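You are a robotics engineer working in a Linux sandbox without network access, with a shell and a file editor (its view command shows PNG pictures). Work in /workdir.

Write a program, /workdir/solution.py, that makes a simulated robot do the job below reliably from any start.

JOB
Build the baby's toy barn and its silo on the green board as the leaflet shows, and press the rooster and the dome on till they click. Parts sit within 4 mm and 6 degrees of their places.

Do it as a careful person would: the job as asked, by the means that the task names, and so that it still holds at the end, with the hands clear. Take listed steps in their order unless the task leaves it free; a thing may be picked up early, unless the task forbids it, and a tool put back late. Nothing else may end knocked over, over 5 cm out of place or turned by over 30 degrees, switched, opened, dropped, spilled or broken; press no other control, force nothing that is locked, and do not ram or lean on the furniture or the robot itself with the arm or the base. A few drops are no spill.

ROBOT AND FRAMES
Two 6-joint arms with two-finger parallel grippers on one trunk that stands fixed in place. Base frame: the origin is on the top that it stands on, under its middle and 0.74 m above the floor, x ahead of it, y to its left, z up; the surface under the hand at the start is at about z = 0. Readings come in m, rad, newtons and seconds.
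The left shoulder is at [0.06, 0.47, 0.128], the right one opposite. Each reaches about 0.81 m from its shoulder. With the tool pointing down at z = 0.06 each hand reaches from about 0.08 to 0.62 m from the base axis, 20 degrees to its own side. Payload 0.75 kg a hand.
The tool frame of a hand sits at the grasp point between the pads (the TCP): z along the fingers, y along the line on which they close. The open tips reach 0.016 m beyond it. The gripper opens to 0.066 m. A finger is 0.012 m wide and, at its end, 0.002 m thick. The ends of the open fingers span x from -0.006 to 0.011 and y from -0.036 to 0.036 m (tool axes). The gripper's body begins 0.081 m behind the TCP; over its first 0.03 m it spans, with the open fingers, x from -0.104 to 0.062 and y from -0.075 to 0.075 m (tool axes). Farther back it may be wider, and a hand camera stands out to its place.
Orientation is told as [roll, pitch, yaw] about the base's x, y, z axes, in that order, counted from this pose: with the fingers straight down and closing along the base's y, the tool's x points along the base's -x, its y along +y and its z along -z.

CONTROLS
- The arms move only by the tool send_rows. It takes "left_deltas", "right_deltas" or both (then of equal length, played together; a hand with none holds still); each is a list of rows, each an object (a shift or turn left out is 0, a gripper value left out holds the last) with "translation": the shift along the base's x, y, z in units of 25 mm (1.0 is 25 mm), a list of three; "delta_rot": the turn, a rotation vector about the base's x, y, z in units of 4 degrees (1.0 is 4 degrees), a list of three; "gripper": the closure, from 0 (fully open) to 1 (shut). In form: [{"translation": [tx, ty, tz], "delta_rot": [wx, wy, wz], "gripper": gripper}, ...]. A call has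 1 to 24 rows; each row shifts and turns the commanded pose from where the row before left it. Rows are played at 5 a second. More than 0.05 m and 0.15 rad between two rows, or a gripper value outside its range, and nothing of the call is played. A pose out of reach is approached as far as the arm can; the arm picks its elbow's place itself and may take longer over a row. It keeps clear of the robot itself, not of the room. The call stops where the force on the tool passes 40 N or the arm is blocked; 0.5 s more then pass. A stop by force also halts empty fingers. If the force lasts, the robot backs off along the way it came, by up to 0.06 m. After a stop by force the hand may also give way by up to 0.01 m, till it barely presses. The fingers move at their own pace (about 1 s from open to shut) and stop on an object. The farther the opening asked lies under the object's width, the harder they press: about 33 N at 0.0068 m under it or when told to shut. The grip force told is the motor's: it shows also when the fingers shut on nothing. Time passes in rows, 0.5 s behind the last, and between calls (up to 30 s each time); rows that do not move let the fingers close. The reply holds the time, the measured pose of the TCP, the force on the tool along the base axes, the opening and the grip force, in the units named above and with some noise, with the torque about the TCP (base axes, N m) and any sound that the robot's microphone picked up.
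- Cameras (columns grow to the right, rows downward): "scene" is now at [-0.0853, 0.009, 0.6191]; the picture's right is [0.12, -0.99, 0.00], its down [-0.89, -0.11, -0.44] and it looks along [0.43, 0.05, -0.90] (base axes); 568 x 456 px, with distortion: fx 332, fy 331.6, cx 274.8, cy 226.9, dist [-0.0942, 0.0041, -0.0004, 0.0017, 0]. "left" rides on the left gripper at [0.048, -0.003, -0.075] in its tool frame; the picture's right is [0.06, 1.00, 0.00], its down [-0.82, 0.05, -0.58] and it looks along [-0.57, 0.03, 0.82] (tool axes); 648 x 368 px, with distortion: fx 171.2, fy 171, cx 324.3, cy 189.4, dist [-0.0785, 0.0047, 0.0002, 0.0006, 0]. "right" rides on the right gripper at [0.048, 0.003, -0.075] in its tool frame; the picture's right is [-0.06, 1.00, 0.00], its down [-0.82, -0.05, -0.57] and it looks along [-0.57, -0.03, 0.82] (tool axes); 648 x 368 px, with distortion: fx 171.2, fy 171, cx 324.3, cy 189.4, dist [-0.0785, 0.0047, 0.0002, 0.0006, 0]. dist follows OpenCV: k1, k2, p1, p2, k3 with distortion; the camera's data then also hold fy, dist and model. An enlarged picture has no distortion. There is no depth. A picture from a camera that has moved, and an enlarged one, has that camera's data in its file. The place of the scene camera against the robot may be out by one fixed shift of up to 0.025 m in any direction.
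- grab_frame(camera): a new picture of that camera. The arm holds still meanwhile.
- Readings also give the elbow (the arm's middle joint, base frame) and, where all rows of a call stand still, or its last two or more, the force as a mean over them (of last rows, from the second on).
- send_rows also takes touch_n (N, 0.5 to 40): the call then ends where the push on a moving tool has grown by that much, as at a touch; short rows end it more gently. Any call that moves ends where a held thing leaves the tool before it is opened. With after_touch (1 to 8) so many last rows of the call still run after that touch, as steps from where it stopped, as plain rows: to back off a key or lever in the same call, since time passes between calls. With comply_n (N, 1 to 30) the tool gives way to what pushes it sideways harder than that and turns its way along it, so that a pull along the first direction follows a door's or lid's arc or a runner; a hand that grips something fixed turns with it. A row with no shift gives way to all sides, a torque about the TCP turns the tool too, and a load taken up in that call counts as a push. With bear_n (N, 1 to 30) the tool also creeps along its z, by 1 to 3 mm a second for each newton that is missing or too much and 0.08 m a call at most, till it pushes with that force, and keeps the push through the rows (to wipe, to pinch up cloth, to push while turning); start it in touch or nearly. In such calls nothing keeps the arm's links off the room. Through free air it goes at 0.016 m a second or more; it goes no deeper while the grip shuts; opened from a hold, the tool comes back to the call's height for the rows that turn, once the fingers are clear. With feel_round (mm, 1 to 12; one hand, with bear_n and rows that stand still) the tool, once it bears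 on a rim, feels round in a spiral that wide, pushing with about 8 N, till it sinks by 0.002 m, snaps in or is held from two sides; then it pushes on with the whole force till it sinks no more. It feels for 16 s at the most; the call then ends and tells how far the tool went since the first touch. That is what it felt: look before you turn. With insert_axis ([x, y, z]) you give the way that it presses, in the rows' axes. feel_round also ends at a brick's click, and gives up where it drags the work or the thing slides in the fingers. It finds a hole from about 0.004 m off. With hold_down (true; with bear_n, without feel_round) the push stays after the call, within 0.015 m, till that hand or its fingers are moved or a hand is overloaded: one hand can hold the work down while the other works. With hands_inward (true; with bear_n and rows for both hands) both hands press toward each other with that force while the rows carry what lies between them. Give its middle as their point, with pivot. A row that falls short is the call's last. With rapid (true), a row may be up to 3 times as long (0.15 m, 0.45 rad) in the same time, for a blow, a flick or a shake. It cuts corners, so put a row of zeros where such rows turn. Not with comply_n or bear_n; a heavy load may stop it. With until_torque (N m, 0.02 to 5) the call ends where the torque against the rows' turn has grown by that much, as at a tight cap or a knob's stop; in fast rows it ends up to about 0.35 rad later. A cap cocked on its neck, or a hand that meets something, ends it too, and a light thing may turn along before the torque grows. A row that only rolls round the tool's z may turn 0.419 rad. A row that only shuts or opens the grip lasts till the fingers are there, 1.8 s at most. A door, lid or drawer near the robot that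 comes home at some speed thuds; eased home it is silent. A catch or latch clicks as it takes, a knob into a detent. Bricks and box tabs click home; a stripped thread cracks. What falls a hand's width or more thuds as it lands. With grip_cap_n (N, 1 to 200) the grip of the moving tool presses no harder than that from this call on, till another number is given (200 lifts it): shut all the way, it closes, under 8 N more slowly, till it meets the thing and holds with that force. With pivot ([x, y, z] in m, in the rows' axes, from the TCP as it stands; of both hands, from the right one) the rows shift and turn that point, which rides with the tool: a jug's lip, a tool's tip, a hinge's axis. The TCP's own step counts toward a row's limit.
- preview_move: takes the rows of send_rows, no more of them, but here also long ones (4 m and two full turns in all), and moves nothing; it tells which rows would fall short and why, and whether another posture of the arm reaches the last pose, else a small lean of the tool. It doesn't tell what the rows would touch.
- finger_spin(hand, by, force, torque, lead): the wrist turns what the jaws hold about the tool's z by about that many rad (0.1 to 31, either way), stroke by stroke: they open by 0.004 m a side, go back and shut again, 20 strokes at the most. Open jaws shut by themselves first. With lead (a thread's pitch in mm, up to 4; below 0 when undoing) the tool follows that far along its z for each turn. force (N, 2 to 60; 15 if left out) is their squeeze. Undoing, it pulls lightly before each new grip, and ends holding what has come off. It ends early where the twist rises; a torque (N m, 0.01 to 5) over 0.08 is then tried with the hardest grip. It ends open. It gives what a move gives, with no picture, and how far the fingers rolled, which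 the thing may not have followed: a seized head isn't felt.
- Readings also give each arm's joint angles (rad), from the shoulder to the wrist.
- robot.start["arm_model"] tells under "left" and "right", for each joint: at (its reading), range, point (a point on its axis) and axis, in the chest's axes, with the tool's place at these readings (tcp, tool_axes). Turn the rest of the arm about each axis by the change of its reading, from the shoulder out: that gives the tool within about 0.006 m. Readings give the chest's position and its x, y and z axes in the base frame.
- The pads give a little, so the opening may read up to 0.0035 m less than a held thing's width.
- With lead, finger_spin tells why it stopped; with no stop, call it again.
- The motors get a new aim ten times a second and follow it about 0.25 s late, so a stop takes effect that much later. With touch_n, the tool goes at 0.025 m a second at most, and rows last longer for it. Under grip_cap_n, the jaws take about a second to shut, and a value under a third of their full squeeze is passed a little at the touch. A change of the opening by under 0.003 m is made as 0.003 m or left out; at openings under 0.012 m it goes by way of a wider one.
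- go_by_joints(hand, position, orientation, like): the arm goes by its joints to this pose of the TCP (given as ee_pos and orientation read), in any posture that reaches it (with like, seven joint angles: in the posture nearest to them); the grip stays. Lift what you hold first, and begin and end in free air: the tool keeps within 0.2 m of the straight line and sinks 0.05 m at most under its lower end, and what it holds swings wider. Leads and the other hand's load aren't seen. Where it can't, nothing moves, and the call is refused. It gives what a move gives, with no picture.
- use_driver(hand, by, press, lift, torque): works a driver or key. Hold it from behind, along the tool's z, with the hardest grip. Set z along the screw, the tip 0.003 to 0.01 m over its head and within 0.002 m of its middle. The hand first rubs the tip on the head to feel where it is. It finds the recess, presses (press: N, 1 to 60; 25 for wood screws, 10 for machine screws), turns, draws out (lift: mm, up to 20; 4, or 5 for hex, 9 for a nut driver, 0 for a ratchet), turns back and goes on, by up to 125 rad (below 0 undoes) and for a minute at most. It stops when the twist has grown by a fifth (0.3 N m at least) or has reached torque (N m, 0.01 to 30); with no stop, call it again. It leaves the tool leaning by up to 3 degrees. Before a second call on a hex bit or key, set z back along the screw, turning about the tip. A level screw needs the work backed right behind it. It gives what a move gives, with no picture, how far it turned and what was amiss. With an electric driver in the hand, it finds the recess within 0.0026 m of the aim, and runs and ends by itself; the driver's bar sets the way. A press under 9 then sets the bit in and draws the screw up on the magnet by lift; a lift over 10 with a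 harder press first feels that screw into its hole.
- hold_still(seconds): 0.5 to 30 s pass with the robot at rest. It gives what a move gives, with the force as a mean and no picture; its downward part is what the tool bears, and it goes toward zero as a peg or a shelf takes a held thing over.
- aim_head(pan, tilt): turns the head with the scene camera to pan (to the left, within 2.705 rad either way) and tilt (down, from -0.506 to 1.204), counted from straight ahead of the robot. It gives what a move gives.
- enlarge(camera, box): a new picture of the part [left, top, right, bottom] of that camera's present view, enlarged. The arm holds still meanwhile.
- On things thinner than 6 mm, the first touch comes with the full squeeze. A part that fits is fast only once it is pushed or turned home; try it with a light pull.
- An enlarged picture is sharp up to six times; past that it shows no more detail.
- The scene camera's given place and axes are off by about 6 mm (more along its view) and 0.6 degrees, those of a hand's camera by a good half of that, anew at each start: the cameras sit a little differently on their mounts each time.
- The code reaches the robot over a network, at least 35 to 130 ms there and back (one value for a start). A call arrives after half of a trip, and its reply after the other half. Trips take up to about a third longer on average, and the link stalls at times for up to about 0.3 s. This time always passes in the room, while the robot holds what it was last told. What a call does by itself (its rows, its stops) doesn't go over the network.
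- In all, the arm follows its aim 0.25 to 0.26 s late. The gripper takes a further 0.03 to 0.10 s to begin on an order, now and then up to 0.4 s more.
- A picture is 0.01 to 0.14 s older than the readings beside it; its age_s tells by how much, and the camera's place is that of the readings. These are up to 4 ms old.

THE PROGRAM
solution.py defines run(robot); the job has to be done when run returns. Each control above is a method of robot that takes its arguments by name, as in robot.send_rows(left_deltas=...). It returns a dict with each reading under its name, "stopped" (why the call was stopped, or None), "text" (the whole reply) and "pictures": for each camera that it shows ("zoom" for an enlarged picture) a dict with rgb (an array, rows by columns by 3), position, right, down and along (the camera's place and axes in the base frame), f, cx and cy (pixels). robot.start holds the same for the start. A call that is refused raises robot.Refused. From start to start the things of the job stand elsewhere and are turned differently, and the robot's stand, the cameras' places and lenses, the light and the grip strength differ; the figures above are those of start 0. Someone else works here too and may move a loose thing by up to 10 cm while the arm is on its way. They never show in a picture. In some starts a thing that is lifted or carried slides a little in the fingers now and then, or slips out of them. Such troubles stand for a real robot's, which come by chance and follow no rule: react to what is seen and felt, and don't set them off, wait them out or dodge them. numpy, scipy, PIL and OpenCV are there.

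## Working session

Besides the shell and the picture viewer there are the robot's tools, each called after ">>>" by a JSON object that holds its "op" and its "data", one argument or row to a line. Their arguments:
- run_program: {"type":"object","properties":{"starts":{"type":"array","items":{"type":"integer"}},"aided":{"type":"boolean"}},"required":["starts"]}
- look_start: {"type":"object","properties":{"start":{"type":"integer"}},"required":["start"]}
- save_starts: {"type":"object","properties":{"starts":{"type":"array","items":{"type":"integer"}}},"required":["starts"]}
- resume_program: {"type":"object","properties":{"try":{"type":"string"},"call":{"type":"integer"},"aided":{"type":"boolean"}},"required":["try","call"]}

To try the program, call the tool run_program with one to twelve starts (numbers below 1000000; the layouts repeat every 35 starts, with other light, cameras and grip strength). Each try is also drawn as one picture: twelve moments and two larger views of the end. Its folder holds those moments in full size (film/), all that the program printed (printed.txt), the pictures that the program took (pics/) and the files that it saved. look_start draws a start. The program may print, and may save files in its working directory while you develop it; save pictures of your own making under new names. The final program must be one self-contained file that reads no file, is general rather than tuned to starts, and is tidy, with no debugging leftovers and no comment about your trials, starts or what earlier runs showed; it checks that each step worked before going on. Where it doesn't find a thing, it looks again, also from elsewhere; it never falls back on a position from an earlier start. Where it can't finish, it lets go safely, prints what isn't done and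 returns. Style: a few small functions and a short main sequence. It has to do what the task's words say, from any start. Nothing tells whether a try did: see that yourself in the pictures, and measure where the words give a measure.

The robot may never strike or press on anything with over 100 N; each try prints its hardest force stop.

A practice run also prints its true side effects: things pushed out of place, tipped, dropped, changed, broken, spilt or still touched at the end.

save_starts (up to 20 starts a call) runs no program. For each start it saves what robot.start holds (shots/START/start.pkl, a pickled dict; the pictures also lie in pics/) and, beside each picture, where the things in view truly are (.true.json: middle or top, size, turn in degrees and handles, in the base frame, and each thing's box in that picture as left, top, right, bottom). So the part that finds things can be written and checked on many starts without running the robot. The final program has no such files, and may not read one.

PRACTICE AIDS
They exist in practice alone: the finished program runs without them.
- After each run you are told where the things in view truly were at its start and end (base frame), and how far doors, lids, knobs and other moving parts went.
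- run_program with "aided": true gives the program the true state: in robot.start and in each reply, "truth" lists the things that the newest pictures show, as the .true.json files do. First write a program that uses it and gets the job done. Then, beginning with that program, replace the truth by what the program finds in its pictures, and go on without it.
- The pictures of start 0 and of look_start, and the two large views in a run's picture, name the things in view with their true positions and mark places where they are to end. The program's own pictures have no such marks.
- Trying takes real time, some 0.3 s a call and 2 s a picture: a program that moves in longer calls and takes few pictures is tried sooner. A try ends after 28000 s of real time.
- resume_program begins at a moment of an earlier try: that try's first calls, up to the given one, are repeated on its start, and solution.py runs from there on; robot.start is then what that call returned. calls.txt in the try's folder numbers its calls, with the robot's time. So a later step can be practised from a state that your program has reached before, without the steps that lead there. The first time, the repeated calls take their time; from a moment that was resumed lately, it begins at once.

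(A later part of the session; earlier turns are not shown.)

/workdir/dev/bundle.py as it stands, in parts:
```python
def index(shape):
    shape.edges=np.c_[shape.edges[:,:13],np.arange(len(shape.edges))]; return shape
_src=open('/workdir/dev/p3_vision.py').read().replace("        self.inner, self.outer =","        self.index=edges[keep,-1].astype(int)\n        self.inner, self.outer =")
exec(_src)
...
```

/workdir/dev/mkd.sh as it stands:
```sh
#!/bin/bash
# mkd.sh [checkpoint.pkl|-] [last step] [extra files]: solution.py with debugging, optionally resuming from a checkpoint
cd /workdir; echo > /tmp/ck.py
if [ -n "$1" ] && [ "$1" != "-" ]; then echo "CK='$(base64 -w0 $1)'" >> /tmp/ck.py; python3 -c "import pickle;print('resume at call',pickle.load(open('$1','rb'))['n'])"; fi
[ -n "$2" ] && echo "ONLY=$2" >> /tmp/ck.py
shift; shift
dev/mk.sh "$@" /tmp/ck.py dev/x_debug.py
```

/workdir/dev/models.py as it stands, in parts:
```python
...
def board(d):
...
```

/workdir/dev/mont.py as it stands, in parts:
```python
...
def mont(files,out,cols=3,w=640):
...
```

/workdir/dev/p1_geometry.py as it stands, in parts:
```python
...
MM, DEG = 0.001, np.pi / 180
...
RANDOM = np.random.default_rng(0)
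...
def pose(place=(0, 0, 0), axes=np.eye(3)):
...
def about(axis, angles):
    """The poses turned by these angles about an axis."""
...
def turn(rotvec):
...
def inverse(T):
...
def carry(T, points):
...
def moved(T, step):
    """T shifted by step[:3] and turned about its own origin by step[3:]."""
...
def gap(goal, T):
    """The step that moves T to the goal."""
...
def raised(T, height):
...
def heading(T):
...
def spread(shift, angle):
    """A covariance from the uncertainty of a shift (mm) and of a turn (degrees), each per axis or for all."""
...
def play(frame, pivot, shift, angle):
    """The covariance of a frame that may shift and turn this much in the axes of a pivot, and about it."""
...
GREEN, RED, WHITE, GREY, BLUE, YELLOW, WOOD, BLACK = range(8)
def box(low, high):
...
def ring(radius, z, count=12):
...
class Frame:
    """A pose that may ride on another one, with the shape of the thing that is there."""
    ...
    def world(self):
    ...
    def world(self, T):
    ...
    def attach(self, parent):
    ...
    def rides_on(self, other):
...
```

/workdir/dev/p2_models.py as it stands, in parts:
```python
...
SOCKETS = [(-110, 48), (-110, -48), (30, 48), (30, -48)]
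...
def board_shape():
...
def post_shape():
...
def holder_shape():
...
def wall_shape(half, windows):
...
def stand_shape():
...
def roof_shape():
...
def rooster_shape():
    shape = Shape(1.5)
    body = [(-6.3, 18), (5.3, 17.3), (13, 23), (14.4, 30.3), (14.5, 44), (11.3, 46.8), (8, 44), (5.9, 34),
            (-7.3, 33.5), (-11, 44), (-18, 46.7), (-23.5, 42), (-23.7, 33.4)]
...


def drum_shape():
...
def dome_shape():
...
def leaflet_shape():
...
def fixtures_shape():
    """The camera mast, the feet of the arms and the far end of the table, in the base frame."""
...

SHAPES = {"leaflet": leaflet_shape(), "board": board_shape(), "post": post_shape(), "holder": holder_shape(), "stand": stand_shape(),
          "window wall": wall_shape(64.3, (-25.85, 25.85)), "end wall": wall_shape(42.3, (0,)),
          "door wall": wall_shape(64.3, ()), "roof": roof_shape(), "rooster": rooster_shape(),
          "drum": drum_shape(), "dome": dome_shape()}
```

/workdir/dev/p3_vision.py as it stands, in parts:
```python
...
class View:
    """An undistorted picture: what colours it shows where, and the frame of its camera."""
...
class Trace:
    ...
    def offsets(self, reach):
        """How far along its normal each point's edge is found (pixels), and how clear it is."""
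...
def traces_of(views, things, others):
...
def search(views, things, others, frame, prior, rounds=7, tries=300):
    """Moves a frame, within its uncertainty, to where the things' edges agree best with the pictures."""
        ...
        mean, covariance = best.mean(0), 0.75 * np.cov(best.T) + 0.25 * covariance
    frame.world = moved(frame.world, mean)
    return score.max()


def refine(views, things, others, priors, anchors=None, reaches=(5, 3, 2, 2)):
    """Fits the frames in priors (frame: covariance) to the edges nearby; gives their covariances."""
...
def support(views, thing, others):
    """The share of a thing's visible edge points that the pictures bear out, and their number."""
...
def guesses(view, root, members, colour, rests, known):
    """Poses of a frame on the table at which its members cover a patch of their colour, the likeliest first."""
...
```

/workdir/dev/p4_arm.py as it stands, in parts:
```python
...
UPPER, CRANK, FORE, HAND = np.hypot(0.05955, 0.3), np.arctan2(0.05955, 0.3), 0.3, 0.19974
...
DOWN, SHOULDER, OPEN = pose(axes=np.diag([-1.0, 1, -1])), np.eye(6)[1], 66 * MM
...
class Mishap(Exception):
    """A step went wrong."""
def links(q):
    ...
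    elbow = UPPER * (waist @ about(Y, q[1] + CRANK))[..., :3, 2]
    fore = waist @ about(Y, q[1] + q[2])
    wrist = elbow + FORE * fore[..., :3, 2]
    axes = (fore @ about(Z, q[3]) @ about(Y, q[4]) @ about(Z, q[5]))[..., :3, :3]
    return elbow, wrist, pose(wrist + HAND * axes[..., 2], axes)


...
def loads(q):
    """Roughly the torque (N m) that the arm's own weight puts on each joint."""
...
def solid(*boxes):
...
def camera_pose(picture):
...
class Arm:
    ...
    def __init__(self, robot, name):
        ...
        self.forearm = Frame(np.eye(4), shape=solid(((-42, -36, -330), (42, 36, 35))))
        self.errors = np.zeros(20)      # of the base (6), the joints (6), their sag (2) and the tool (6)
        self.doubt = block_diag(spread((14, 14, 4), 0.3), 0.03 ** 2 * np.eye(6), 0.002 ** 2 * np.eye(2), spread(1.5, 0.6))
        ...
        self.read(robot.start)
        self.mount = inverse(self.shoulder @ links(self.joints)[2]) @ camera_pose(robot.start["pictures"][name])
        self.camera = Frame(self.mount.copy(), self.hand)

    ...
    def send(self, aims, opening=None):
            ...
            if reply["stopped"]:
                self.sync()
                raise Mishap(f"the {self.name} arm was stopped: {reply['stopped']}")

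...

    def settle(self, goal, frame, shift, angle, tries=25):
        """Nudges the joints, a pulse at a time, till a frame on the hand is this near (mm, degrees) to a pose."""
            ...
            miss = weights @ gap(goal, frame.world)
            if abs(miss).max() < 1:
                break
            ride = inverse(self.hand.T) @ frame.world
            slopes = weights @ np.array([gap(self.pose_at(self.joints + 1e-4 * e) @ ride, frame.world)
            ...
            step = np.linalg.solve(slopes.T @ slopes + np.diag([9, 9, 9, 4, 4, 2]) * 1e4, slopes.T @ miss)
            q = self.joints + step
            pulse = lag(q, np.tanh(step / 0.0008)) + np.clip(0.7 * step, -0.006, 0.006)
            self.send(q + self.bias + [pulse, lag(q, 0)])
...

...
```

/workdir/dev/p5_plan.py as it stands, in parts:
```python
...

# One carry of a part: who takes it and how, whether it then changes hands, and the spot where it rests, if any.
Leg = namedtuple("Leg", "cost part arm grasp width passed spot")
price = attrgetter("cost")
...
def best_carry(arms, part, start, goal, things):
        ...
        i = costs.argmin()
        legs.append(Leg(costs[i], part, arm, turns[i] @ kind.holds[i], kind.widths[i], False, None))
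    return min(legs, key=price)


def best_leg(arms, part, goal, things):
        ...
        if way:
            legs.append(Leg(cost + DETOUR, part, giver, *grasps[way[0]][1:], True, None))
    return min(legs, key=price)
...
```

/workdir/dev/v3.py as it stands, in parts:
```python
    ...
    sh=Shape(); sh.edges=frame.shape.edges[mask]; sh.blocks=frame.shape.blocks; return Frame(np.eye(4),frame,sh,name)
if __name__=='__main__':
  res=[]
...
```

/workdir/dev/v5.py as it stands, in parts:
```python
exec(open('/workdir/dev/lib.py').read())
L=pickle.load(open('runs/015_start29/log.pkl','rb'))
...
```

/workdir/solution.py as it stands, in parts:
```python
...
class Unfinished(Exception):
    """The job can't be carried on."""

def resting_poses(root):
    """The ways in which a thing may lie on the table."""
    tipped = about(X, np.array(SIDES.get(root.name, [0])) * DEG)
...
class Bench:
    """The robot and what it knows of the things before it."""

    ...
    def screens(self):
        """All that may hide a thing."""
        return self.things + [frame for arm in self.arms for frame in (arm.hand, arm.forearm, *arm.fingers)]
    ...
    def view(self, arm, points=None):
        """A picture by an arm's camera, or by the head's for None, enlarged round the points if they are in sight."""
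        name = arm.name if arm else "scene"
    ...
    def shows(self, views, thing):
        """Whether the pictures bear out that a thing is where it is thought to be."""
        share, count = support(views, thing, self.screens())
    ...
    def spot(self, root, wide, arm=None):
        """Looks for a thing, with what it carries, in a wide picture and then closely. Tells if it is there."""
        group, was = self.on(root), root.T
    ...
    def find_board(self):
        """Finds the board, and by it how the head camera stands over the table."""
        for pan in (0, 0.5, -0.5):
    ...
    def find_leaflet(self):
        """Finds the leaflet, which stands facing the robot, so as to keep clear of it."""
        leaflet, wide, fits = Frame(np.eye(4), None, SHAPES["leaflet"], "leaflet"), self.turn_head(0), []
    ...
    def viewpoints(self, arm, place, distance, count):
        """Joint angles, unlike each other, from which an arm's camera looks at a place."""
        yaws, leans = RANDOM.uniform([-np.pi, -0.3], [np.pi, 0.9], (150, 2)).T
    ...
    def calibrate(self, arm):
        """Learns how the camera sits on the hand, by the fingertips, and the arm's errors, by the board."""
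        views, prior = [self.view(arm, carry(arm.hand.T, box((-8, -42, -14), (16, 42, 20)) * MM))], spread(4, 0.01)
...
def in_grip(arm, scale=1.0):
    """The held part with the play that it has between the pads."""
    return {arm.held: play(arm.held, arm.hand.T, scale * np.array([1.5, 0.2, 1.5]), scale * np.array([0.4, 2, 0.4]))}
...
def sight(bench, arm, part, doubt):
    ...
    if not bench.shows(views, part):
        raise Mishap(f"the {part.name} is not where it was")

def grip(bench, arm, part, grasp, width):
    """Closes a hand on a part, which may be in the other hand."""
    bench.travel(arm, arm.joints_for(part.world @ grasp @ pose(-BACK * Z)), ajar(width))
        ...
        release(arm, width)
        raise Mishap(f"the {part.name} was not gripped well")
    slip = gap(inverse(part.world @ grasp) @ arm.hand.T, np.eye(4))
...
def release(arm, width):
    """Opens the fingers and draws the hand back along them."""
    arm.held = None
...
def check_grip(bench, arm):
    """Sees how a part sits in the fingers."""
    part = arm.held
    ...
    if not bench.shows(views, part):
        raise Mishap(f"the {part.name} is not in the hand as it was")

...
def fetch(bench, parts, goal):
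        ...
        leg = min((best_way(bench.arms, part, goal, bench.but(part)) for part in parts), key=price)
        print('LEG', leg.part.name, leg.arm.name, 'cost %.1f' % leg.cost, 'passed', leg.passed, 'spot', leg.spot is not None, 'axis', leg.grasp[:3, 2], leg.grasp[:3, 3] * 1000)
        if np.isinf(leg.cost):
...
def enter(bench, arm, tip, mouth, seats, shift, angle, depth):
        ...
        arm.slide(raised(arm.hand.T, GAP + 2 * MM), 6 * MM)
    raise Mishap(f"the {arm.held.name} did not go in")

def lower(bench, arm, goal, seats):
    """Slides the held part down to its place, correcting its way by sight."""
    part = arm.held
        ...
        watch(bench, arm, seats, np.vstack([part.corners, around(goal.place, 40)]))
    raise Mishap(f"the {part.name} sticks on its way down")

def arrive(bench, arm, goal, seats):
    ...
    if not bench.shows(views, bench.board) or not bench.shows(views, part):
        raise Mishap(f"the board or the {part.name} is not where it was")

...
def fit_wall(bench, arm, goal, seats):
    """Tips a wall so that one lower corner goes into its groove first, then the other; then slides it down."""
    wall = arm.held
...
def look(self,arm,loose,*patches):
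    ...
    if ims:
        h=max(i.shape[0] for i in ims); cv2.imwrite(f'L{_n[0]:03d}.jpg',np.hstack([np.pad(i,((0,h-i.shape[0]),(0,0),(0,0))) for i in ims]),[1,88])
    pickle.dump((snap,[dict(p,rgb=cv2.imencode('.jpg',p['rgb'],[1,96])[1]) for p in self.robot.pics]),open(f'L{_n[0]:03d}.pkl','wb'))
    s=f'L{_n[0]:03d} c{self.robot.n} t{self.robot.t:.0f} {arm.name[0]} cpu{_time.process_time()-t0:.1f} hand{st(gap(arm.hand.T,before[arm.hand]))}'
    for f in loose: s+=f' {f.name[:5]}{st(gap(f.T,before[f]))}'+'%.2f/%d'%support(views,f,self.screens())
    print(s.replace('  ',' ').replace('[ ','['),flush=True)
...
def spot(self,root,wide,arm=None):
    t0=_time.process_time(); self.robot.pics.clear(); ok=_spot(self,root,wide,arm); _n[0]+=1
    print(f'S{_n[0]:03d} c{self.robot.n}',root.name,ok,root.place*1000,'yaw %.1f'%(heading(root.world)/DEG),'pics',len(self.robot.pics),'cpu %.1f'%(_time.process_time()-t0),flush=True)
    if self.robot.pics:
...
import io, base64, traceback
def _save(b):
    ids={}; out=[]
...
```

View /workdir/view/a.jpg

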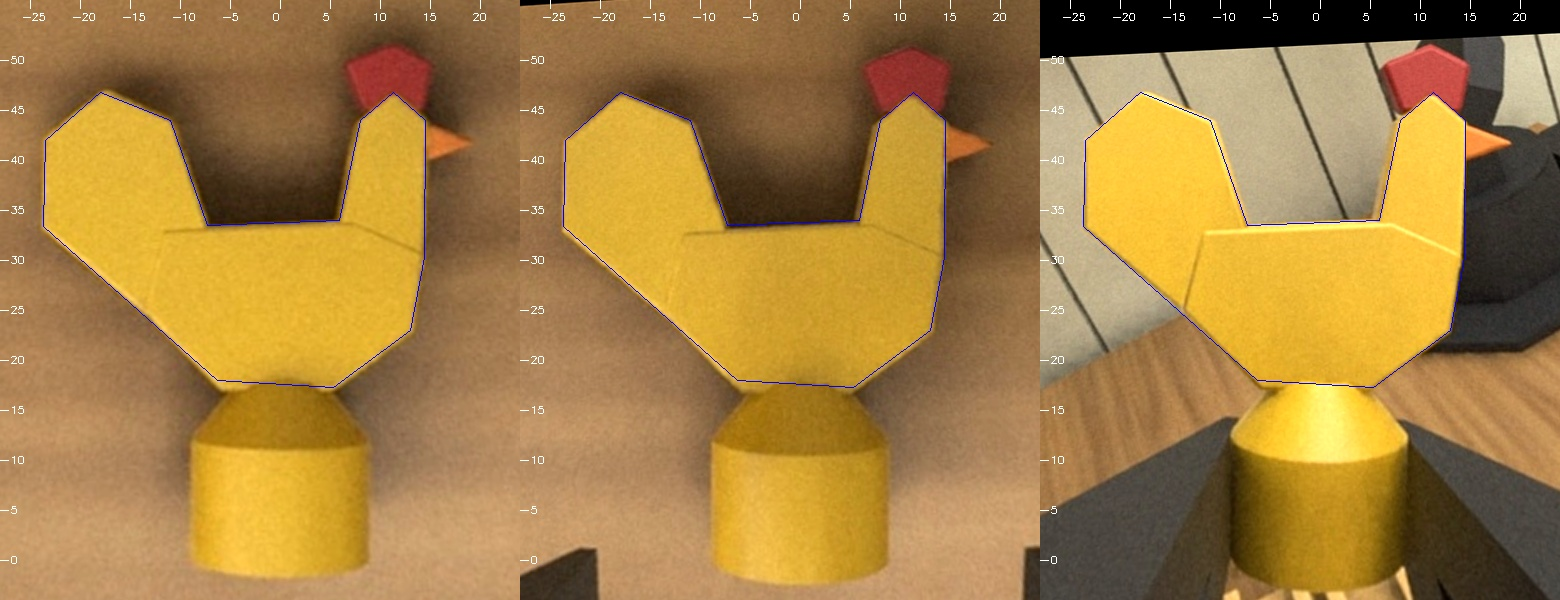

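```bash
cd /workdir; cp -r dev dev_bak1; python3 - <<'E'
p='dev/p2_models.py'; s=open(p).read()
s=s.replace("body = [(-6.3, 18), (5.3, 17.3)","body = [(-5.8, 17.2), (5.3, 17.2)")
s=s.replace('''SHAPES = {"leaflet": leaflet_shape(), "board": board_shape(), "post": post_shape(), "holder": holder_shape(), "stand": stand_shape(),
          "window wall"''','''SHAPES = {"leaflet": leaflet_shape(), "board": board_shape(), "post": post_shape(), "holder": holder_shape(),
          "stand": stand_shape(), "window wall"''')
s=s.replace('''(-25.85, 25.85)), "end wall": wall_shape(42.3, (0,)),
          "door wall": wall_shape(64.3, ()), "roof": roof_shape(), "rooster": rooster_shape(),
          "drum": drum_shape(), "dome": dome_shape()}''','''(-25.85, 25.85)),
          "end wall": wall_shape(42.3, (0,)), "door wall": wall_shape(64.3, ()), "roof": roof_shape(),
          "rooster": rooster_shape(), "drum": drum_shape(), "dome": dome_shape()}''')
open(p,'w').write(s)

p='dev/p3_vision.py'; s=open(p).read()
s=s.replace('''    frame.world = moved(frame.world, mean)
    return score.max()''','''    if score.max() > 0.12:
        frame.world = moved(frame.world, mean)
    return score.max()''')
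open(p,'w').write(s)

p='dev/p4_arm.py'; s=open(p).read()
s=s.replace('''        self.errors = np.zeros(20) ''','''        self.upper = Frame(np.eye(4), shape=solid(((-45, -45, -55), (45, 45, 320))))
        self.errors = np.zeros(20) ''')
s=s.replace('''@ about(Y, q[1] + q[2])

    def note_camera''','''@ about(Y, q[1] + q[2])
        self.upper.T = self.shoulder @ about(Z, q[0]) @ about(Y, q[1] + CRANK / 2)

    def note_camera''')
s=s.replace('''                self.sync()
                raise''','''                self.aim, self.command = self.joints, moved(self.told, self.skew)
                raise''')
s=s.replace('''            if abs(miss).max() < 1:
                break
            ride =''','''            ride =''')
s=s.replace('''            q = self.joints + step
            pulse =''','''            if abs(slopes @ step).max() < 1:
                break
            q = self.joints + step
            pulse =''')
s=s.replace("goal, frame, shift, angle, tries=25","goal, frame, shift, angle, tries=16")
open(p,'w').write(s)

p='dev/p5_plan.py'; s=open(p).read()
s=s.replace('''# One carry of a part: who takes it and how, whether it then changes hands, and the spot where it rests, if any.
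Leg = namedtuple("Leg", "cost part arm grasp width passed spot")''','''# One carry of a part: who takes it and how, and the spot where it then rests on the table, if any.
Leg = namedtuple("Leg", "cost part arm grasp width spot")''')
s=s.replace("kind.widths[i], False, None)","kind.widths[i], None)").replace("[1:], True, None)","[1:], None)")
open(p,'w').write(s)
E
cat > dev/p6_bench.py <<'E'


# ---------------------------------------------------------------- seeing where things are

HEAD_TILT = 0.95
COLOURS = {"board": GREEN, "stand": RED, "holder": WHITE, "roof": GREY, "drum": BLUE, "dome": WHITE,
           "rooster": YELLOW, "post": WHITE, "window wall": RED, "end wall": RED, "door wall": RED}
CONTENTS = {"stand": [(name, (0, y, 8)) for name, y in
                      (("door wall", -75), ("end wall", -25), ("end wall", 25), ("window wall", 75))],
            "holder": [("post", (0, y, 5)) for y in (-84, -28, 28, 84)]}
SIDES = {"rooster": (100, -100, 0), "post": (90, 0), "drum": (0, 90), "dome": (0, 180),
         "window wall": (90, 0), "end wall": (90, 0), "door wall": (90, 0)}


class Unfinished(Exception):
    """The job can't be carried on."""


def new_group(name):
    """A thing of this name, followed by what stands in it."""
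    root = Frame(np.eye(4), None, SHAPES[name], name)
    return [root] + [Frame(pose(np.array(p) * MM), root, SHAPES[n], n) for n, p in CONTENTS.get(name, ())]


def corners_of(things, margin=0.0):
    points = np.vstack([thing.corners for thing in things])
    return np.vstack([points + margin * MM * step for step in np.vstack([np.eye(3), -np.eye(3)])])


def resting_poses(root):
    """The ways in which a thing may lie on the table."""
    tipped = about(X, np.array(SIDES.get(root.name, [0])) * DEG)
    lowest = carry(tipped, np.vstack(root.shape.corners))[..., 2].min(1)
    yaws = about(Z, np.arange(0, 180 if root.name in ("post", "roof", "drum") else 360, 10) * DEG)
    return [yaw @ T for T in raised(tipped, -lowest)
            for yaw in yaws[:1 if root.name in ("drum", "dome") and abs(T[2, 2]) > 0.9 else None]]


class Bench:
    """The robot and what it knows of the things before it."""

    def __init__(self, robot):
        self.robot, self.arms = robot, [Arm(robot, "left"), Arm(robot, "right")]
        self.level, self.head = np.eye(4), np.eye(4)        # the head camera's error, and its pose as told
        self.things, self.board = [Frame(np.eye(4), shape=fixtures_shape())], None

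    def other(self, arm):
        return self.arms[arm is self.arms[0]]

    def but(self, *parts):
        return [thing for thing in self.things if thing not in parts]

    def on(self, *frames):
        return [thing for thing in self.things if any(thing.rides_on(frame) for frame in frames)]

    def placed(self, name):
        return [thing for thing in self.on(self.board) if thing.name == name]

    def screens(self):
        """All that may hide a thing."""
        return self.things + [f for arm in self.arms for f in (arm.hand, arm.forearm, arm.upper, *arm.fingers)]

    # -- pictures

    def view(self, arm, points=None):
        """A picture by an arm's camera, or by the head's for None, enlarged round the points if they are in sight."""
        name = arm.name if arm else "scene"
        lens = self.robot.start["pictures"][name]
        size = np.array(lens["rgb"].shape[1::-1])
        low, high = np.zeros(2), size
        if points is not None:
            local = carry(inverse(arm.camera.world if arm else self.level @ self.head), points)
            slopes = local[:, :2] / np.maximum(local[:, 2:], 0.01)
            squares = np.minimum((slopes ** 2).sum(1, keepdims=True), 5)
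            pixels = slopes * (1 + squares * (lens["dist"][0] + squares * lens["dist"][1])) * lens["f"]
            pixels += [lens["cx"], lens["cy"]]
            low, high = np.maximum(pixels.min(0) - 7, 0), np.minimum(pixels.max(0) + 7, size)
            if (high - low).min() < 16:
                return None
            span = size * np.clip(((high - low) / size).max(), 1 / 6, 1)
            low = np.clip((low + high - span) / 2, 0, size - span)
            high = low + span
        picture = self.robot.enlarge(camera=name, box=[int(round(v)) for v in (*low, *high)])["pictures"]["zoom"]
        if arm:
            arm.note_camera(picture)
            return View(picture, arm.camera)
        self.head = camera_pose(picture)
        return View(picture, Frame(self.level @ self.head))

    def turn_head(self, pan):
        self.robot.aim_head(pan=pan, tilt=HEAD_TILT)
        return self.view(None)

    def look(self, arm, loose, points):
        """Fits the hand, and the loose frames (frame: covariance), to pictures of these points."""
        far, near = ([view] if view else [] for view in (self.view(None, points), self.view(arm, points)))
        views, screens, doubt = far + near, self.screens(), arm.hand_doubt()[0]
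        anchors = {frame: frame.T.copy() for frame in (arm.hand, *loose)}
        free = [frame for frame in loose if not frame.rides_on(arm.hand)]
        if free:
            search(far, self.on(free[0]), screens, free[0], loose[free[0]])
            search(near, self.on(*free), screens, arm.hand, doubt + spread(1 if far else 4, 0.2))
        for frame, prior in loose.items():
            for share in (1, 0.1) if prior[:3, :3].trace() > (3 * MM) ** 2 else (1,):
                search(views, self.on(frame), screens, frame, prior * share, rounds=5, tries=200)
        left = refine(views, self.on(*loose), screens, {arm.hand: doubt, **loose}, anchors)
        arm.learn(left[arm.hand])
        return views

    def shows(self, views, thing):
        """Whether the pictures bear out that a thing is where it is thought to be."""
        share, count = support(views, thing, self.screens())
        return share > 0.45 and count > 15

    def denies(self, views, thing):
        """Whether the pictures show the place of a thing, but not the thing."""
        share, count = support(views, thing, self.screens())
        return share < 0.35 and count > 30

    # -- finding things

    def match(self, view, group, prior):
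        """Fits a thing, with what it carries, to one picture. Gives the share of their edges that are found."""
        screens = self.screens() + [thing for thing in group if thing not in self.things]
        search([view], group, screens, group[0], prior)
        refine([view], group, screens, {group[0]: prior})
        shares, counts = np.array([support([view], thing, screens) for thing in group]).T
        return shares @ counts / (counts.sum() + 15)

    def spot(self, group, wide, arm):
        """Looks for a thing, with what it carries, in a wide picture and then closely. Tells if it is there."""
        root, tried = group[0], []
        members, colour = (group[1:], COLOURS[root.name]) if root.name in CONTENTS else ([root], COLOURS[root.name])
        known = [thing for thing in self.things[1:] if thing is not self.board]
        recipe = root, members or [root], colour if members else WOOD, resting_poses(root), known
        prior = spread((7, 7, 4 if self.board else 18), (0.6, 0.6, 6))
        for T in guesses(wide, *recipe):
            if len(tried) == 4 or any(np.linalg.norm(T[:3, 3] - place) < 0.06 for place in tried):
                continue
            tried.append(T[:3, 3])
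            root.world = T
            close, fits = self.view(arm, corners_of(group, 20)), []
            for T in guesses(close, *recipe)[:4] if close else ():
                root.world = T
                fits.append((self.match(close, group, prior), root.T))
            if fits and max(share for share, _ in fits) > 0.5:
                root.T = max(fits, key=lambda fit: fit[0])[1]
                self.things += group
                return True
        return False

    def outlooks(self):
        """Wide pictures of the table: by the head, turned this way and that, and then by the hands."""
        for pan in (0, -0.55, 0.55):
            yield self.turn_head(pan), None
        for arm in self.arms[::-1] if self.board else ():
            for x, y in ((0.08, 0.66), (0.36, 0.55), (0.42, 0.15), (0.12, 0.15)):
                for q in self.viewpoints(arm, np.array([x, y * arm.side, 0]), 0.34, 1):
                    self.travel(arm, q)
                    yield self.view(arm), arm
            self.go_home(arm)

    def find(self, groups):
        """Finds these things, each with what it carries."""
        self.things = self.but(*sum(groups, []))
        for wide, arm in self.outlooks() if groups else ():
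            groups = [group for group in groups if not self.spot(group, wide, arm)]
            if not groups:
                break
        self.turn_head(0)
        if groups:
            raise Unfinished("not found: " + ", ".join(group[0].name for group in groups))

    def find_board(self):
        """Finds the board, and by it how the head camera stands over the table."""
        group = new_group("board")
        self.find([group])
        self.board = group[0]
        flat = pose(self.board.place * [1, 1, 0]) @ about(Z, heading(self.board.world))
        self.level, self.board.T = flat @ inverse(self.board.T), flat

    def find_leaflet(self):
        """Finds the leaflet, which stands facing the robot, so as to keep clear of it."""
        leaflet, wide, fits = new_group("leaflet")[0], self.view(None), []
        for x, y in itertools.product(np.arange(0.42, 0.66, 0.07), np.arange(-0.3, 0.31, 0.1)):
            leaflet.T = pose((x, y, 0)) @ about(Z, -90 * DEG)
            for share in (1, 0.1):
                score = search([wide], [leaflet], [], leaflet, spread((30, 40, 3), (0.1, 0.1, 10)) * share, 5, 200)
            fits.append((score, leaflet.T))
        score, leaflet.T = max(fits, key=lambda fit: fit[0])
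        if score > 0.3:
            self.things.append(leaflet)

    def take_stock(self):
        """Looks at everything again, and finds what is no longer where it was."""
        moved_things, strays = [], []
        for root in [thing for thing in self.things if thing.parent is None and thing.name in COLOURS]:
            view = self.view(None, corners_of(self.on(root), 10))
            if view:
                self.match(view, self.on(root), spread((2, 2, 0.5), (0.1, 0.1, 1)))
                if self.denies([view], root):
                    moved_things.append(self.on(root))
                else:
                    strays += [thing for thing in self.on(root) if self.denies([view], thing)]
        for thing in strays:
            thing.attach(None)
        self.find(moved_things + [self.on(thing) for thing in strays])

    # -- moving about

    def travel(self, arm, q, opening=None):
        way = route(arm, q, arm.width if opening is None else opening, self.but(arm.held), self.other(arm))
        arm.follow(way, 36 * MM, opening)

    def go_home(self, arm):
        if abs(arm.joints - arm.home).max() > 0.1:
            self.travel(arm, arm.home)

    def viewpoints(self, arm, place, distance, count):
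        """Joint angles, unlike each other, from which an arm's camera looks at a place."""
        yaws, leans = RANDOM.uniform([-np.pi, -0.3], [np.pi, 0.9], (150, 2)).T
        poses = pose(place) @ about(Z, yaws) @ about(Y, -leans) @ pose(distance * Z) @ DOWN
        poses = poses @ about(Y, 0.17) @ pose(-arm.mount[:3, 3])
        costs = strain(arm, poses[:, None], OPEN, self.things) + 20 * np.maximum(0.2 - poses[:, 2, 3], 0)
        q, chosen = arm.joints_for(poses), []
        for _ in range(count):
            best = np.argmin(costs + 0.2 * abs(q[:, 5]))
            if np.isfinite(costs[best]):
                chosen.append(q[best])
                costs = costs + 3 * np.exp(-((q - q[best]) ** 2).sum(1) / 0.6)
        return sorted(chosen, key=lambda joints: joints[5])

    def calibrate(self, arm):
        """Learns how the camera sits on the hand, by the fingertips, and the arm's errors, by the board."""
        views, prior = [self.view(arm, carry(arm.hand.T, box((-8, -42, -14), (16, 42, 20)) * MM))], spread(4, 0.01)
        search(views, arm.fingers, [], arm.camera, prior)
        refine(views, arm.fingers, [], {arm.camera: prior})
        for q in self.viewpoints(arm, self.board.place, 0.32, 4):
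            self.travel(arm, q)
            self.look(arm, {self.board: spread(0.5, 0.1)}, self.board.corners)
        self.go_home(arm)
E
cat > dev/p7_job.py <<'E'


# ---------------------------------------------------------------- taking and passing parts

HOVER, GAP = 22 * MM, 4 * MM            # heights over a mouth: to arrive, and to take aim


def on_top(shift, angle):
    """The covariance of a thing that may have been pushed over the table (mm, degrees)."""
    return spread((shift, shift, 0.3), (0.1, 0.1, angle))


def in_grip(arm, scale=1.0):
    """The held part with the play that it has between the pads."""
    return {arm.held: play(arm.held, arm.hand.T, (2 * scale, 0.2, 2 * scale), (0.4, 4 * scale, 0.4))}


def sight(bench, arm, part, doubt):
    """Looks at a part that the hand is near. It has to be where it was, give or take the doubt (mm, degrees)."""
    if part.parent is None:
        loose = {part: spread((doubt, doubt, doubt / 2), (doubt / 4, doubt / 4, doubt))}
    elif part.parent in bench.things:
        loose = {part.parent: spread((doubt, doubt, 1), (0.3, 0.3, doubt / 2)), part: spread(1, 1.5)}
    else:
        loose = {part: spread(doubt / 2, doubt / 4) + in_grip(bench.other(arm), doubt / 3)[part]}
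    views = bench.look(arm, loose, corners_of(loose, 3 * doubt))
    if not bench.shows(views, part) or bench.denies(views, list(loose)[0]):
        raise Mishap(f"the {part.name} is not where it was")


def grip(bench, arm, part, grasp, width):
    """Closes a hand on a part, which may be in the other hand."""
    bench.travel(arm, arm.joints_for(part.world @ grasp @ pose(-BACK * Z)), ajar(width))
    sight(bench, arm, part, 4)
    arm.slide(part.world @ grasp @ pose(-BACK / 2 * Z))
    sight(bench, arm, part, 1.5)
    arm.slide(part.world @ grasp, 8 * MM)
    arm.settle(part.world @ grasp, arm.hand, (1, 1, 1.2), 1.5, 8)
    arm.grip(0)
    if not -4 * MM < arm.width - width < 2.5 * MM:
        raise Mishap(f"the {part.name} was not gripped well")
    slip = gap(inverse(part.world @ grasp) @ arm.hand.T, np.eye(4))
    part.parent, part.T = arm.hand, inverse(grasp @ moved(np.eye(4), slip * [1, 0, 1, 0, 1, 0]))
    arm.held, arm.pinch = part, arm.width


def release(arm):
    """Opens the fingers and draws the hand back along them."""
    arm.held = None
    arm.grip(ajar(arm.width))
    arm.slide(arm.hand.T @ pose(-BACK * Z))


def check_grip(bench, arm):
    """Sees how a part sits in the fingers."""
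    part = arm.held
    for scale in (2, 5):
        if bench.shows(bench.look(arm, in_grip(arm, scale), corners_of([part], 3 * scale)), part):
            return
    raise Mishap(f"the {part.name} is not in the hand as it was")


def lift(bench, arm):
    """Raises the held part till it is free of what it stood in."""
    heights = np.arange(LIFTS[-1], 0.14, 10 * MM)
    room = clearance(carry(raised(arm.held.world, heights), arm.held.shape.edges[:, :3]), 0, bench.but(arm.held))
    arm.slide(raised(arm.hand.T, heights[np.argmax(room > 8 * MM)]), 8 * MM)


def best_turn(bench, arm, goal):
    """Of the turns in which the held part looks as at the goal, the least awkward: how much so, and the turn."""
    part = arm.held
    grasps = goal @ KINDS[part.name].turns @ inverse(part.T)
    costs = strain(arm, visit(grasps, entry_heights(part, goal)), arm.pinch, bench.but(part))
    return costs.min(), KINDS[part.name].turns[costs.argmin()]


def choose_hand(bench, giver, goal):
    """Passes the held part to the other hand if that one can better take it to the goal. Gives who holds it."""
    part, taker, direct = giver.held, bench.other(giver), best_turn(bench, giver, goal)[0]
    if direct < DETOUR + 1 or not KINDS[part.name].passes:
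        return giver
    cost, *way = best_handover(part, giver, [(0, inverse(part.T), giver.pinch)], taker, goal, bench.but(part))
    print('HANDOVER direct %.1f pass %.1f' % (direct, cost))
    if direct <= cost + DETOUR:
        return giver
    bench.travel(giver, giver.joints_for(way[1] @ inverse(part.T)))
    check_grip(bench, giver)
    grip(bench, taker, part, *way[2:])
    release(giver)
    bench.go_home(giver)
    check_grip(bench, taker)
    return taker


def set_down(bench, arm, wish=None):
    """Stands the held part on the table: where it is wished, if the hand can, or else on a free spot."""
    part = arm.held
    spots = ([] if wish is None else [wish]) + [spot @ rest for rest in [np.eye(4)] + resting_poses(part)[::9]
                                                for spot in free_spots(part, bench.but(part))[:12]]
    spot = next((spot for spot in spots if np.isfinite(best_turn(bench, arm, spot)[0])), None)
    if spot is None:
        raise Unfinished(f"there is no spot for the {part.name}")
    spot = spot @ best_turn(bench, arm, spot)[1]
    bench.travel(arm, arm.joints_for(arm.grasp_for(part, raised(spot, HOVER))))
    check_grip(bench, arm)
    arm.slide(arm.grasp_for(part, raised(spot, GAP)), 6 * MM)
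    arm.settle(raised(spot, -MM), part, (3, 3, 1.2), 1, 8)
    part.parent, part.T = None, raised(part.world, spot[2, 3] - part.place[2])
    release(arm)


def fetch(bench, name, goal):
    """Gets a part of this name into a hand that can take it to the goal."""
    for _ in range(4):
        arm, spot = next((arm for arm in bench.arms if arm.held), None), None
        if arm is None:
            parts = [thing for thing in bench.but(*bench.placed(name)) if thing.name == name]
            leg = min((best_way(bench.arms, part, goal, bench.but(part)) for part in parts), key=price)
            print('LEG', leg.part.name, leg.arm.name, 'cost %.1f' % leg.cost, 'spot', leg.spot is not None, 'axis', leg.grasp[:3, 2], leg.grasp[:3, 3] * 1000)
            if np.isinf(leg.cost):
                raise Unfinished(f"neither arm can get at the {name}")
            arm, spot = leg.arm, leg.spot
            bench.go_home(bench.other(arm))
            grip(bench, arm, leg.part, leg.grasp, leg.width)
            lift(bench, arm)
        check_grip(bench, arm)
        if arm.held.name == name:
            arm = choose_hand(bench, arm, goal if spot is None else spot)
            if spot is None and np.isfinite(best_turn(bench, arm, goal)[0]):
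                return arm
        set_down(bench, arm, spot)
    raise Mishap(f"no hand got a good hold of the {name}")


# ---------------------------------------------------------------- fitting parts

def watch(bench, arm, seats, place):
    """Looks at the held part, at the place that it goes to and at the loose parts there."""
    loose = {bench.board: on_top(1, 0.4), **in_grip(arm, 0.7)}
    loose.update({seat: play(seat, seat.world, (0.3, 0.3, 0.1), 0.7) for seat in seats})
    bench.look(arm, loose, np.vstack([corners_of([arm.held] + seats), place + box((-35,) * 3, (35,) * 3) * MM]))


def arrive(bench, arm, goal):
    """Brings the held part over its goal."""
    part = arm.held
    height = entry_depth(part, goal.world) + HOVER
    bench.travel(arm, arm.joints_for(arm.grasp_for(part, raised(goal.world, height))))
    views = bench.look(arm, {bench.board: on_top(3, 1), **in_grip(arm, 2)}, corners_of([bench.board, part]))
    if not bench.shows(views, bench.board) or not bench.shows(views, part):
        raise Mishap(f"the board or the {part.name} is not where it was")


def enter(bench, arm, tip, mouth, seats, shift, depth):
    """Brings a frame on the held part over a mouth, this exactly (mm), and lowers it in; misses are tried anew."""
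    shift = np.array(shift)
    for aside in np.array([(0, 0), (0, 0), (0, 1), (0, -1), (1, 0), (-1, 0)]):
        for checks in range(5):
            aim = mouth.world @ pose(np.r_[aside, 0] * np.minimum(3 * shift, 1.3) * MM)
            hover = arm.pose_at(arm.arc(arm.joints_for(arm.grasp_for(tip, aim)), GAP)) @ inverse(arm.hand.T) @ tip.world
            miss = abs(gap(inverse(hover) @ tip.world, np.eye(4)))
            print('   miss', st(gap(inverse(hover) @ tip.world, np.eye(4))))
            if checks and (miss[:3] < 1.5 * MM * shift).all() and miss[3:].max() < 3 * DEG:
                break
            if miss[:3].max() > GAP or miss[3:].max() > 3 * DEG:
                arm.slide(arm.grasp_for(tip, hover), 6 * MM)
            arm.settle(hover, tip, shift, (1.5, 1.5, 0.6))
            watch(bench, arm, seats, mouth.place)
        arm.sink(tip.place[2] - mouth.place[2] + depth * MM)
        watch(bench, arm, seats, mouth.place)
        print('   sunk', st(gap(inverse(mouth.world) @ tip.world, np.eye(4))), 'F', arm.force)
        if tip.place[2] < mouth.place[2] - 2.5 * MM:
            return
        arm.slide(raised(arm.hand.T, 12 * MM), 6 * MM)
    raise Mishap(f"the {arm.held.name} did not go in")


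def lower(bench, arm, goal, seats):
    """Slides the held part down to its place, correcting its way by sight."""
    part = arm.held
    for _ in range(8):
        height = part.place[2] - goal.place[2]
        print('   lower', st(gap(inverse(goal.world) @ part.world, np.eye(4))), 'F', arm.force)
        if height < 1.5 * MM:
            return
        arm.slide(arm.grasp_for(part, raised(goal.world, height - 30 * MM if height > 36 * MM else -MM)), 5 * MM)
        watch(bench, arm, seats, goal.place)
    raise Mishap(f"the {part.name} sticks on its way down")


def press(arm, goal):
    """Presses the held part straight down, harder and harder, till it clicks."""
    part, seat, aim = arm.held, goal.world, goal.world
    arm.heard = ""
    for force in range(0, 37, 3):
        aim = raised(pose(0.5 * (seat - part.world)[:3, 3] * [1, 1, 0]) @ aim, part.place[2] - aim[2, 3])
        arm.push(part, aim, force)
        print('   push', force, st(gap(inverse(seat) @ part.world, np.eye(4))), 'F', arm.force)
        if "snap" in arm.heard or "click" in arm.heard:
            arm.push(part, raised(seat, part.place[2] - seat[2, 3]), 0)
            return
    raise Mishap(f"the {part.name} did not click")


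def groove(post, goal):
    """The top of that groove of a post which faces a wall's place, turned like that place."""
    tops = carry(post.world, ring(5.2, 99, 4) * MM)
    mouth = Frame(pose(min(tops, key=lambda top: np.linalg.norm(top - goal.place)), goal.world[:3, :3]))
    mouth.attach(post)
    return mouth


def fit_wall(bench, arm, goal):
    """Tips a wall so that one lower corner goes into its groove first, then the other; then slides it down."""
    wall = arm.held
    half = np.vstack(wall.shape.corners)[:, 0].max()
    side = np.sign((inverse(wall.world) @ arm.camera.world)[0, 3])
    posts = [min(bench.placed("post"), key=lambda post: np.linalg.norm(post.place - carry(goal.world, end * half * X)))
             for end in (side, -side)]
    tipped = about(Y, side * 6 * MM / half)
    for post, end, room, depth in zip(posts, (side, -side), (2.3, 1.0), (7, 8)):
        mouth = groove(post, goal)
        mouth.T = mouth.T @ pose(-end * room * MM * X) @ tipped
        enter(bench, arm, Frame(pose(end * half * X), wall), mouth, posts, (0.8, 0.22, 1.5), depth)
    arm.slide(arm.grasp_for(wall, raised(goal.world, 66 * MM)), 4 * MM)
    lower(bench, arm, goal, posts)


def fit_part(bench, arm, goal):
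    """Puts the held part into its socket or over its peg."""
    part, seats = arm.held, [] if goal.parent is bench.board else [goal.parent]
    enter(bench, arm, part, Frame(pose(entry_depth(part, goal.world) * Z), goal), seats, (0.5, 0.5, 1.5), 7)
    if part.name in ("rooster", "dome"):
        press(arm, goal)
    else:
        lower(bench, arm, goal, seats)


# ---------------------------------------------------------------- the job

# The leaflet's steps: each part with its place (mm) and its turn (degrees) on the board.
STEPS = [("post", (x, y, 8), 0) for x, y in SOCKETS] + [
    ("window wall", (-40, 48, 22), 0), ("end wall", (-110, 0, 22), 90), ("end wall", (30, 0, 22), 90),
    ("door wall", (-40, -48, 22), 0), ("roof", (-40, 0, 101), 0), ("rooster", (-40, 0, 187), 0),
    ("drum", (100, 0, 22), 0), ("drum", (100, 0, 70), 0), ("dome", (100, 0, 118), 0)]


def goal_of(bench, step):
    """The frame of a step's place. The rooster's rides on the roof, the others on the board."""
    name, place, yaw = step
    goal = Frame(pose(np.array(place) * MM) @ about(Z, yaw * DEG), bench.board)
    for roof in bench.placed("roof") if name == "rooster" else ():
        goal.world = pose(carry(roof.world, 86 * MM * Z), goal.world[:3, :3])
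        goal.attach(roof)
    return goal


def sits(part, goal):
    """Whether a part is within 4 mm and 6 degrees of its place."""
    turns = goal.world @ KINDS[part.name].turns
    askew = min(np.linalg.norm(gap(T, part.world)[3:]) for T in turns)
    if part.name in ("drum", "dome"):
        askew = np.linalg.norm(part.world[:3, 2] - goal.world[:3, 2])
    return np.linalg.norm(part.place - goal.place) < 4 * MM and askew < 6 * DEG


def undone(bench):
    return [step for step in STEPS if not any(sits(part, goal_of(bench, step)) for part in bench.placed(step[0]))]


def build(bench, step):
    """Does one step, and sees that the part sits in its place."""
    goal = goal_of(bench, step)
    arm = fetch(bench, step[0], goal.world)
    part, goal.T = arm.held, goal.T @ best_turn(bench, arm, goal.world)[1]
    arrive(bench, arm, goal)
    (fit_wall if "wall" in part.name else fit_part)(bench, arm, goal)
    part.attach(goal.parent)
    release(arm)
    views = bench.look(arm, {bench.board: on_top(1, 0.4), part: spread(1, 1)}, corners_of([part], 30))
    print('PLACED', part.name, st(gap(inverse(goal.world) @ part.world, np.eye(4))))
    if not (bench.shows(views, part) and sits(part, goal)):
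        part.attach(None)
        raise Mishap(f"the {part.name} does not sit in its place")


def recover(bench):
    """Brings the hands clear after a mishap, and sees where everything is."""
    lost = []
    for arm in bench.arms:
        if arm.held and abs(arm.width - arm.pinch) > 3 * MM:
            arm.held.attach(None)
            lost, arm.held = [[arm.held]], None
        bench.things = bench.but(*sum(lost, []))
    for arm in sorted(bench.arms, key=lambda arm: bool(arm.held)):
        if abs(arm.joints - arm.home).max() > 0.1:
            lift(bench, arm) if arm.held else release(arm)
            bench.go_home(arm)
            arm.sync()
    bench.take_stock()
    bench.find(lost)


def prepare(bench):
    """Clears the view, learns the robot's errors and finds the parts."""
    for arm in bench.arms:
        arm.sync()
        arm.follow([arm.arc(arm.joints, 0.1), arm.home], 36 * MM, OPEN)
    bench.find_board()
    bench.find_leaflet()
    for arm in bench.arms:
        bench.calibrate(arm)
    bench.find([new_group(name) for name in ("stand", "holder", "roof", "drum", "drum", "dome", "rooster")])


def assemble(bench):
    """Does the steps in their order; after a mishap it takes stock and goes on from there."""
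    mishaps, troubled = 0, False
    while troubled or undone(bench):
        try:
            recover(bench) if troubled else build(bench, undone(bench)[0])
            troubled = False
        except Mishap as mishap:
            print("Mishap:", mishap)
            mishaps, troubled = mishaps + 1, True
            if mishaps > 12:
                raise Unfinished("too many mishaps")


def run(robot):
    bench = Bench(robot)
    try:
        prepare(bench)
        assemble(bench)
    except (Unfinished, Mishap, robot.Refused) as reason:
        print("Stopped:", reason)
    for arm in bench.arms:
        bench.go_home(arm)
    print("Not done:", [step[0] for step in undone(bench)])
E
cat > dev/x_debug.py <<'E'


# ================================================================ development only
import pickle, base64, traceback, time as _time
np.set_printoptions(precision=1, suppress=True, linewidth=200)
def st(d): return np.r_[d[:3]/MM,d[3:]/DEG]
def overlay(view,things,others):
    im=view.rgb[...,::-1].copy()
    for t in traces_of([view],things,others):
        off,cl=t.offsets(3)
        for p,o,c in zip(t.pixels,off,cl):
            cv2.circle(im,(int(p[0]*16),int(p[1]*16)),12,(0,255,0) if c>0 and abs(o)<1.2 else (0,255,255) if c>0 else (255,0,255),-1,cv2.LINE_AA,4)
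    return im
class Spy:
    def __init__(s,robot): s.r=robot; s.start=robot.start; s.Refused=robot.Refused; s.n=0; s.t=0; s.truth={}; s.pics=[]
    def __getattr__(s,name):
        def call(**k):
            r=getattr(s.r,name)(**k); s.n+=1; s.t=r.get('t',s.t); s.last=r
            if r.get('stopped'): print(f'  STOPPED c{s.n} t{s.t}',r['stopped'],'|',' '.join(l for l in r['text'].split('\n') if 'width' in l or 'contact' in l or 'ee_pos' in l))
            for line in r['text'].split('\n'):
                if 'hear' in line.lower(): print(f'  SOUND c{s.n}',line)
            if name=='enlarge': s.pics.append(r['pictures']['zoom'])
            return r
        return call
def _save(b):
    ids={}; out=[]
    def enc(o):
        if isinstance(o,Spy): return ('robot',)
        for k,v in SHAPES.items():
            if o is v: return ('shape',k)
        if isinstance(o,(Bench,Arm,Frame,Shape)):
            if id(o) not in ids:
                ids[id(o)]=len(out); out.append(None); out[ids[id(o)]]=(type(o).__name__,{k:enc(v) for k,v in o.__dict__.items() if k not in('heard','send')})
            return ('ref',ids[id(o)])
        if isinstance(o,list): return ('list',[enc(v) for v in o])
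        return ('raw',o)
    enc(b); return pickle.dumps(out)
def _load(out,robot):
    out=pickle.loads(out); objs=[object.__new__(globals()[n]) for n,_ in out]
    def dec(e):
        return robot if e[0]=='robot' else SHAPES[e[1]] if e[0]=='shape' else objs[e[1]] if e[0]=='ref' else [dec(v) for v in e[1]] if e[0]=='list' else e[1]
    for o,(n,d) in zip(objs,out):
        o.__dict__.update({k:dec(v) for k,v in d.items()})
        if n=='Arm': o.heard=''
    return objs[0]
def _lens(r): return {'pictures':{k:dict(p,rgb=np.zeros(p['rgb'].shape[:2]+(0,))) for k,p in r.start['pictures'].items()}}
def _snap(bench,*args):
    bench.args=list(args); s=_save(bench); del bench.args; bench.robot.pics.clear(); return s
def _keep(tag,snap,robot):
    pickle.dump((snap,_lens(robot),[dict(p,rgb=cv2.imencode('.jpg',p['rgb'],[1,95])[1]) for p in robot.pics]),open(f'{tag}.pkl','wb'))
_n=[0]
_look=Bench.look
def look(self,arm,loose,points):
    before={f:f.T.copy() for f in (arm.hand,*loose)}; snap=_snap(self,arm,list(loose),list(loose.values()),points)
    views=_look(self,arm,loose,points); _n[0]+=1; _keep(f'L{_n[0]:03d}',snap,self.robot)
    s=f'L{_n[0]:03d} c{self.robot.n} t{self.robot.t:.0f} {arm.name[0]} hand{st(gap(arm.hand.T,before[arm.hand]))}'
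    for f in loose: s+=f' {f.name[:5]}{st(gap(f.T,before[f]))}'+'%.2f/%d'%support(views,f,self.screens())
    print(s.replace('  ',' ').replace('[ ','['),flush=True)
    return views
Bench.look=look
_spot=Bench.spot
def spot(self,group,wide,arm):
    snap=_snap(self,group,arm,wide.camera); ok=_spot(self,group,wide,arm); _n[0]+=1; root=group[0]
    self.robot.pics.insert(0,dict(rgb=wide.rgb,f=wide.f,cx=wide.centre[0]+.5,cy=wide.centre[1]+.5)); _keep(f'S{_n[0]:03d}',snap,self.robot)
    print(f'S{_n[0]:03d} c{self.robot.n}',root.name,ok,root.place*1000,'yaw %.1f'%(heading(root.world)/DEG),'up %.2f'%root.world[2,2],'pics',len(self.robot.pics)-1,arm and arm.name,flush=True)
    return ok
Bench.spot=spot
_settle=Arm.settle
def settle(self,goal,frame,shift,angle,*a):
    log=[]; send=self.send
    def spy(*b,**k):
        send(*b,**k); log.append(st(gap(inverse(goal)@frame.world,np.eye(4))))
    log.append(st(gap(inverse(goal)@frame.world,np.eye(4)))); self.send=spy
    try: _settle(self,goal,frame,shift,angle,*a)
    finally: del self.send
    tol=np.r_[np.broadcast_to(shift,3),np.broadcast_to(angle,3)]
    print('     settle',len(log)-1,' '.join('%s%.1f'%('xyzabc'[abs(l/tol).argmax()],(l/tol)[abs(l/tol).argmax()]) for l in log))
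Arm.settle=settle
_ck=globals().get('CK'); _ck=_ck and pickle.loads(base64.b64decode(_ck)); _only=globals().get('ONLY',99)
def _check(bench,what):
    r=bench.robot; print(f'==== {what} call {r.n} t{r.t:.0f}',flush=True)
    pickle.dump(dict(n=r.n,what=what,bench=_save(bench),start=_lens(r)),open(f'ck{r.n:04d}.pkl','wb'))
_build=build
def build(bench,step):
    _check(bench,f'STEP {STEPS.index(step)+1} {step[0]}')
    if STEPS.index(step)>=_only: raise Unfinished('enough')
    _build(bench,step)
_recover=recover
def recover(bench):
    _check(bench,'RECOVER'); _recover(bench)
if _ck:
    def prepare(bench):
        if _ck['what']=='RECOVER': recover(bench)
    def _init(self,robot):
        b=_load(_ck['bench'],robot); self.__dict__=b.__dict__; robot.start=_ck['start']; robot.n=_ck['n']
    Bench.__init__=_init
_run=run
def run(robot):
    import sys, builtins
    log=open('log.txt','w'); brief=[]
    def quiet(*a,**k):
        line=' '.join(map(str,a)); log.write(line+'\n'); log.flush()
        if line.startswith(('Mishap','Stopped','Not done','Done','Traceback')): builtins.print(line[-600:])
    globals()['print']=quiet
    try: _run(Spy(robot))
    except Exception: print('Traceback '+traceback.format_exc())
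E
cat > dev/rp.py <<'E'
"""replay: python3 dev/rp.py RUN L012 L013 ... -> view/a.jpg ; re-runs the present look()/spot() on the saved pictures"""
exec(open('/workdir/dev/lib.py').read())
_src=open('/workdir/dev/x_debug.py').read()
class Spy: pass
exec(_src[_src.index('def _save(b):'):_src.index('def _lens(r)')])
class Fake:
    def __init__(s,start,pics): s.start=start; s.pics=pics; s.i=0
    def enlarge(s,camera,box):
        p=s.pics[min(s.i,len(s.pics)-1)]; s.i+=1; return {'pictures':{'zoom':p}}
def load(run,tag):
    d=glob.glob(f'/workdir/runs/{run}*')[0]
    snap,start,pics=pickle.load(open(f'{d}/{tag}.pkl','rb'))
    for p in pics: p['rgb']=cv2.imdecode(p['rgb'],1)
    return _load(snap,Fake(start,pics)),pics
def replay(run,tag,scale=1,draw=True):
    b,pics=load(run,tag)
    if tag[0]=='L':
        arm,fs,cs,points=b.args; loose={f:c*scale for f,c in zip(fs,cs)}; before={f:f.T.copy() for f in (arm.hand,*fs)}
        views=b.look(arm,loose,points); things=b.on(*fs)
        print(tag,'hand',st(gap(arm.hand.T,before[arm.hand])),*[f'{f.name}{st(gap(f.T,before[f]))}'+'%.2f/%d'%support(views,f,b.screens()) for f in fs])
    else:
        things,arm,cam=b.args; b.robot.i=1; wide=View(pics[0],cam); ok=b.spot(things,wide,arm)
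        print(tag,things[0].name,ok,things[0].place*1000); p=pics[min(b.robot.i,len(pics))-1]
        views=[wide,View(p,arm.camera if arm else Frame(b.level@camera_pose(p)))] if len(pics)>1 else [wide]
    ims=[overlay(v,things,b.screens(),1) if draw else v.rgb[...,::-1] for v in views]; h=max(i.shape[0] for i in ims)
    im=np.hstack([np.pad(i,((0,h-i.shape[0]),(0,0),(0,0))) for i in ims]); cv2.putText(im,tag,(3,16),0,.6,(0,255,255),1)
    return im
if __name__=='__main__':
    np.set_printoptions(precision=1)
    mont([replay(sys.argv[1],t) for t in sys.argv[2:]],'/workdir/view/a.jpg',2,800)
E
dev/mkd.sh; df -h /workdir | tail -1; du -sh runs/014_start29
```

```text
1757 solution.py
/dev/vda        252G  2.0G   80G   3% /
106M	runs/014_start29
```

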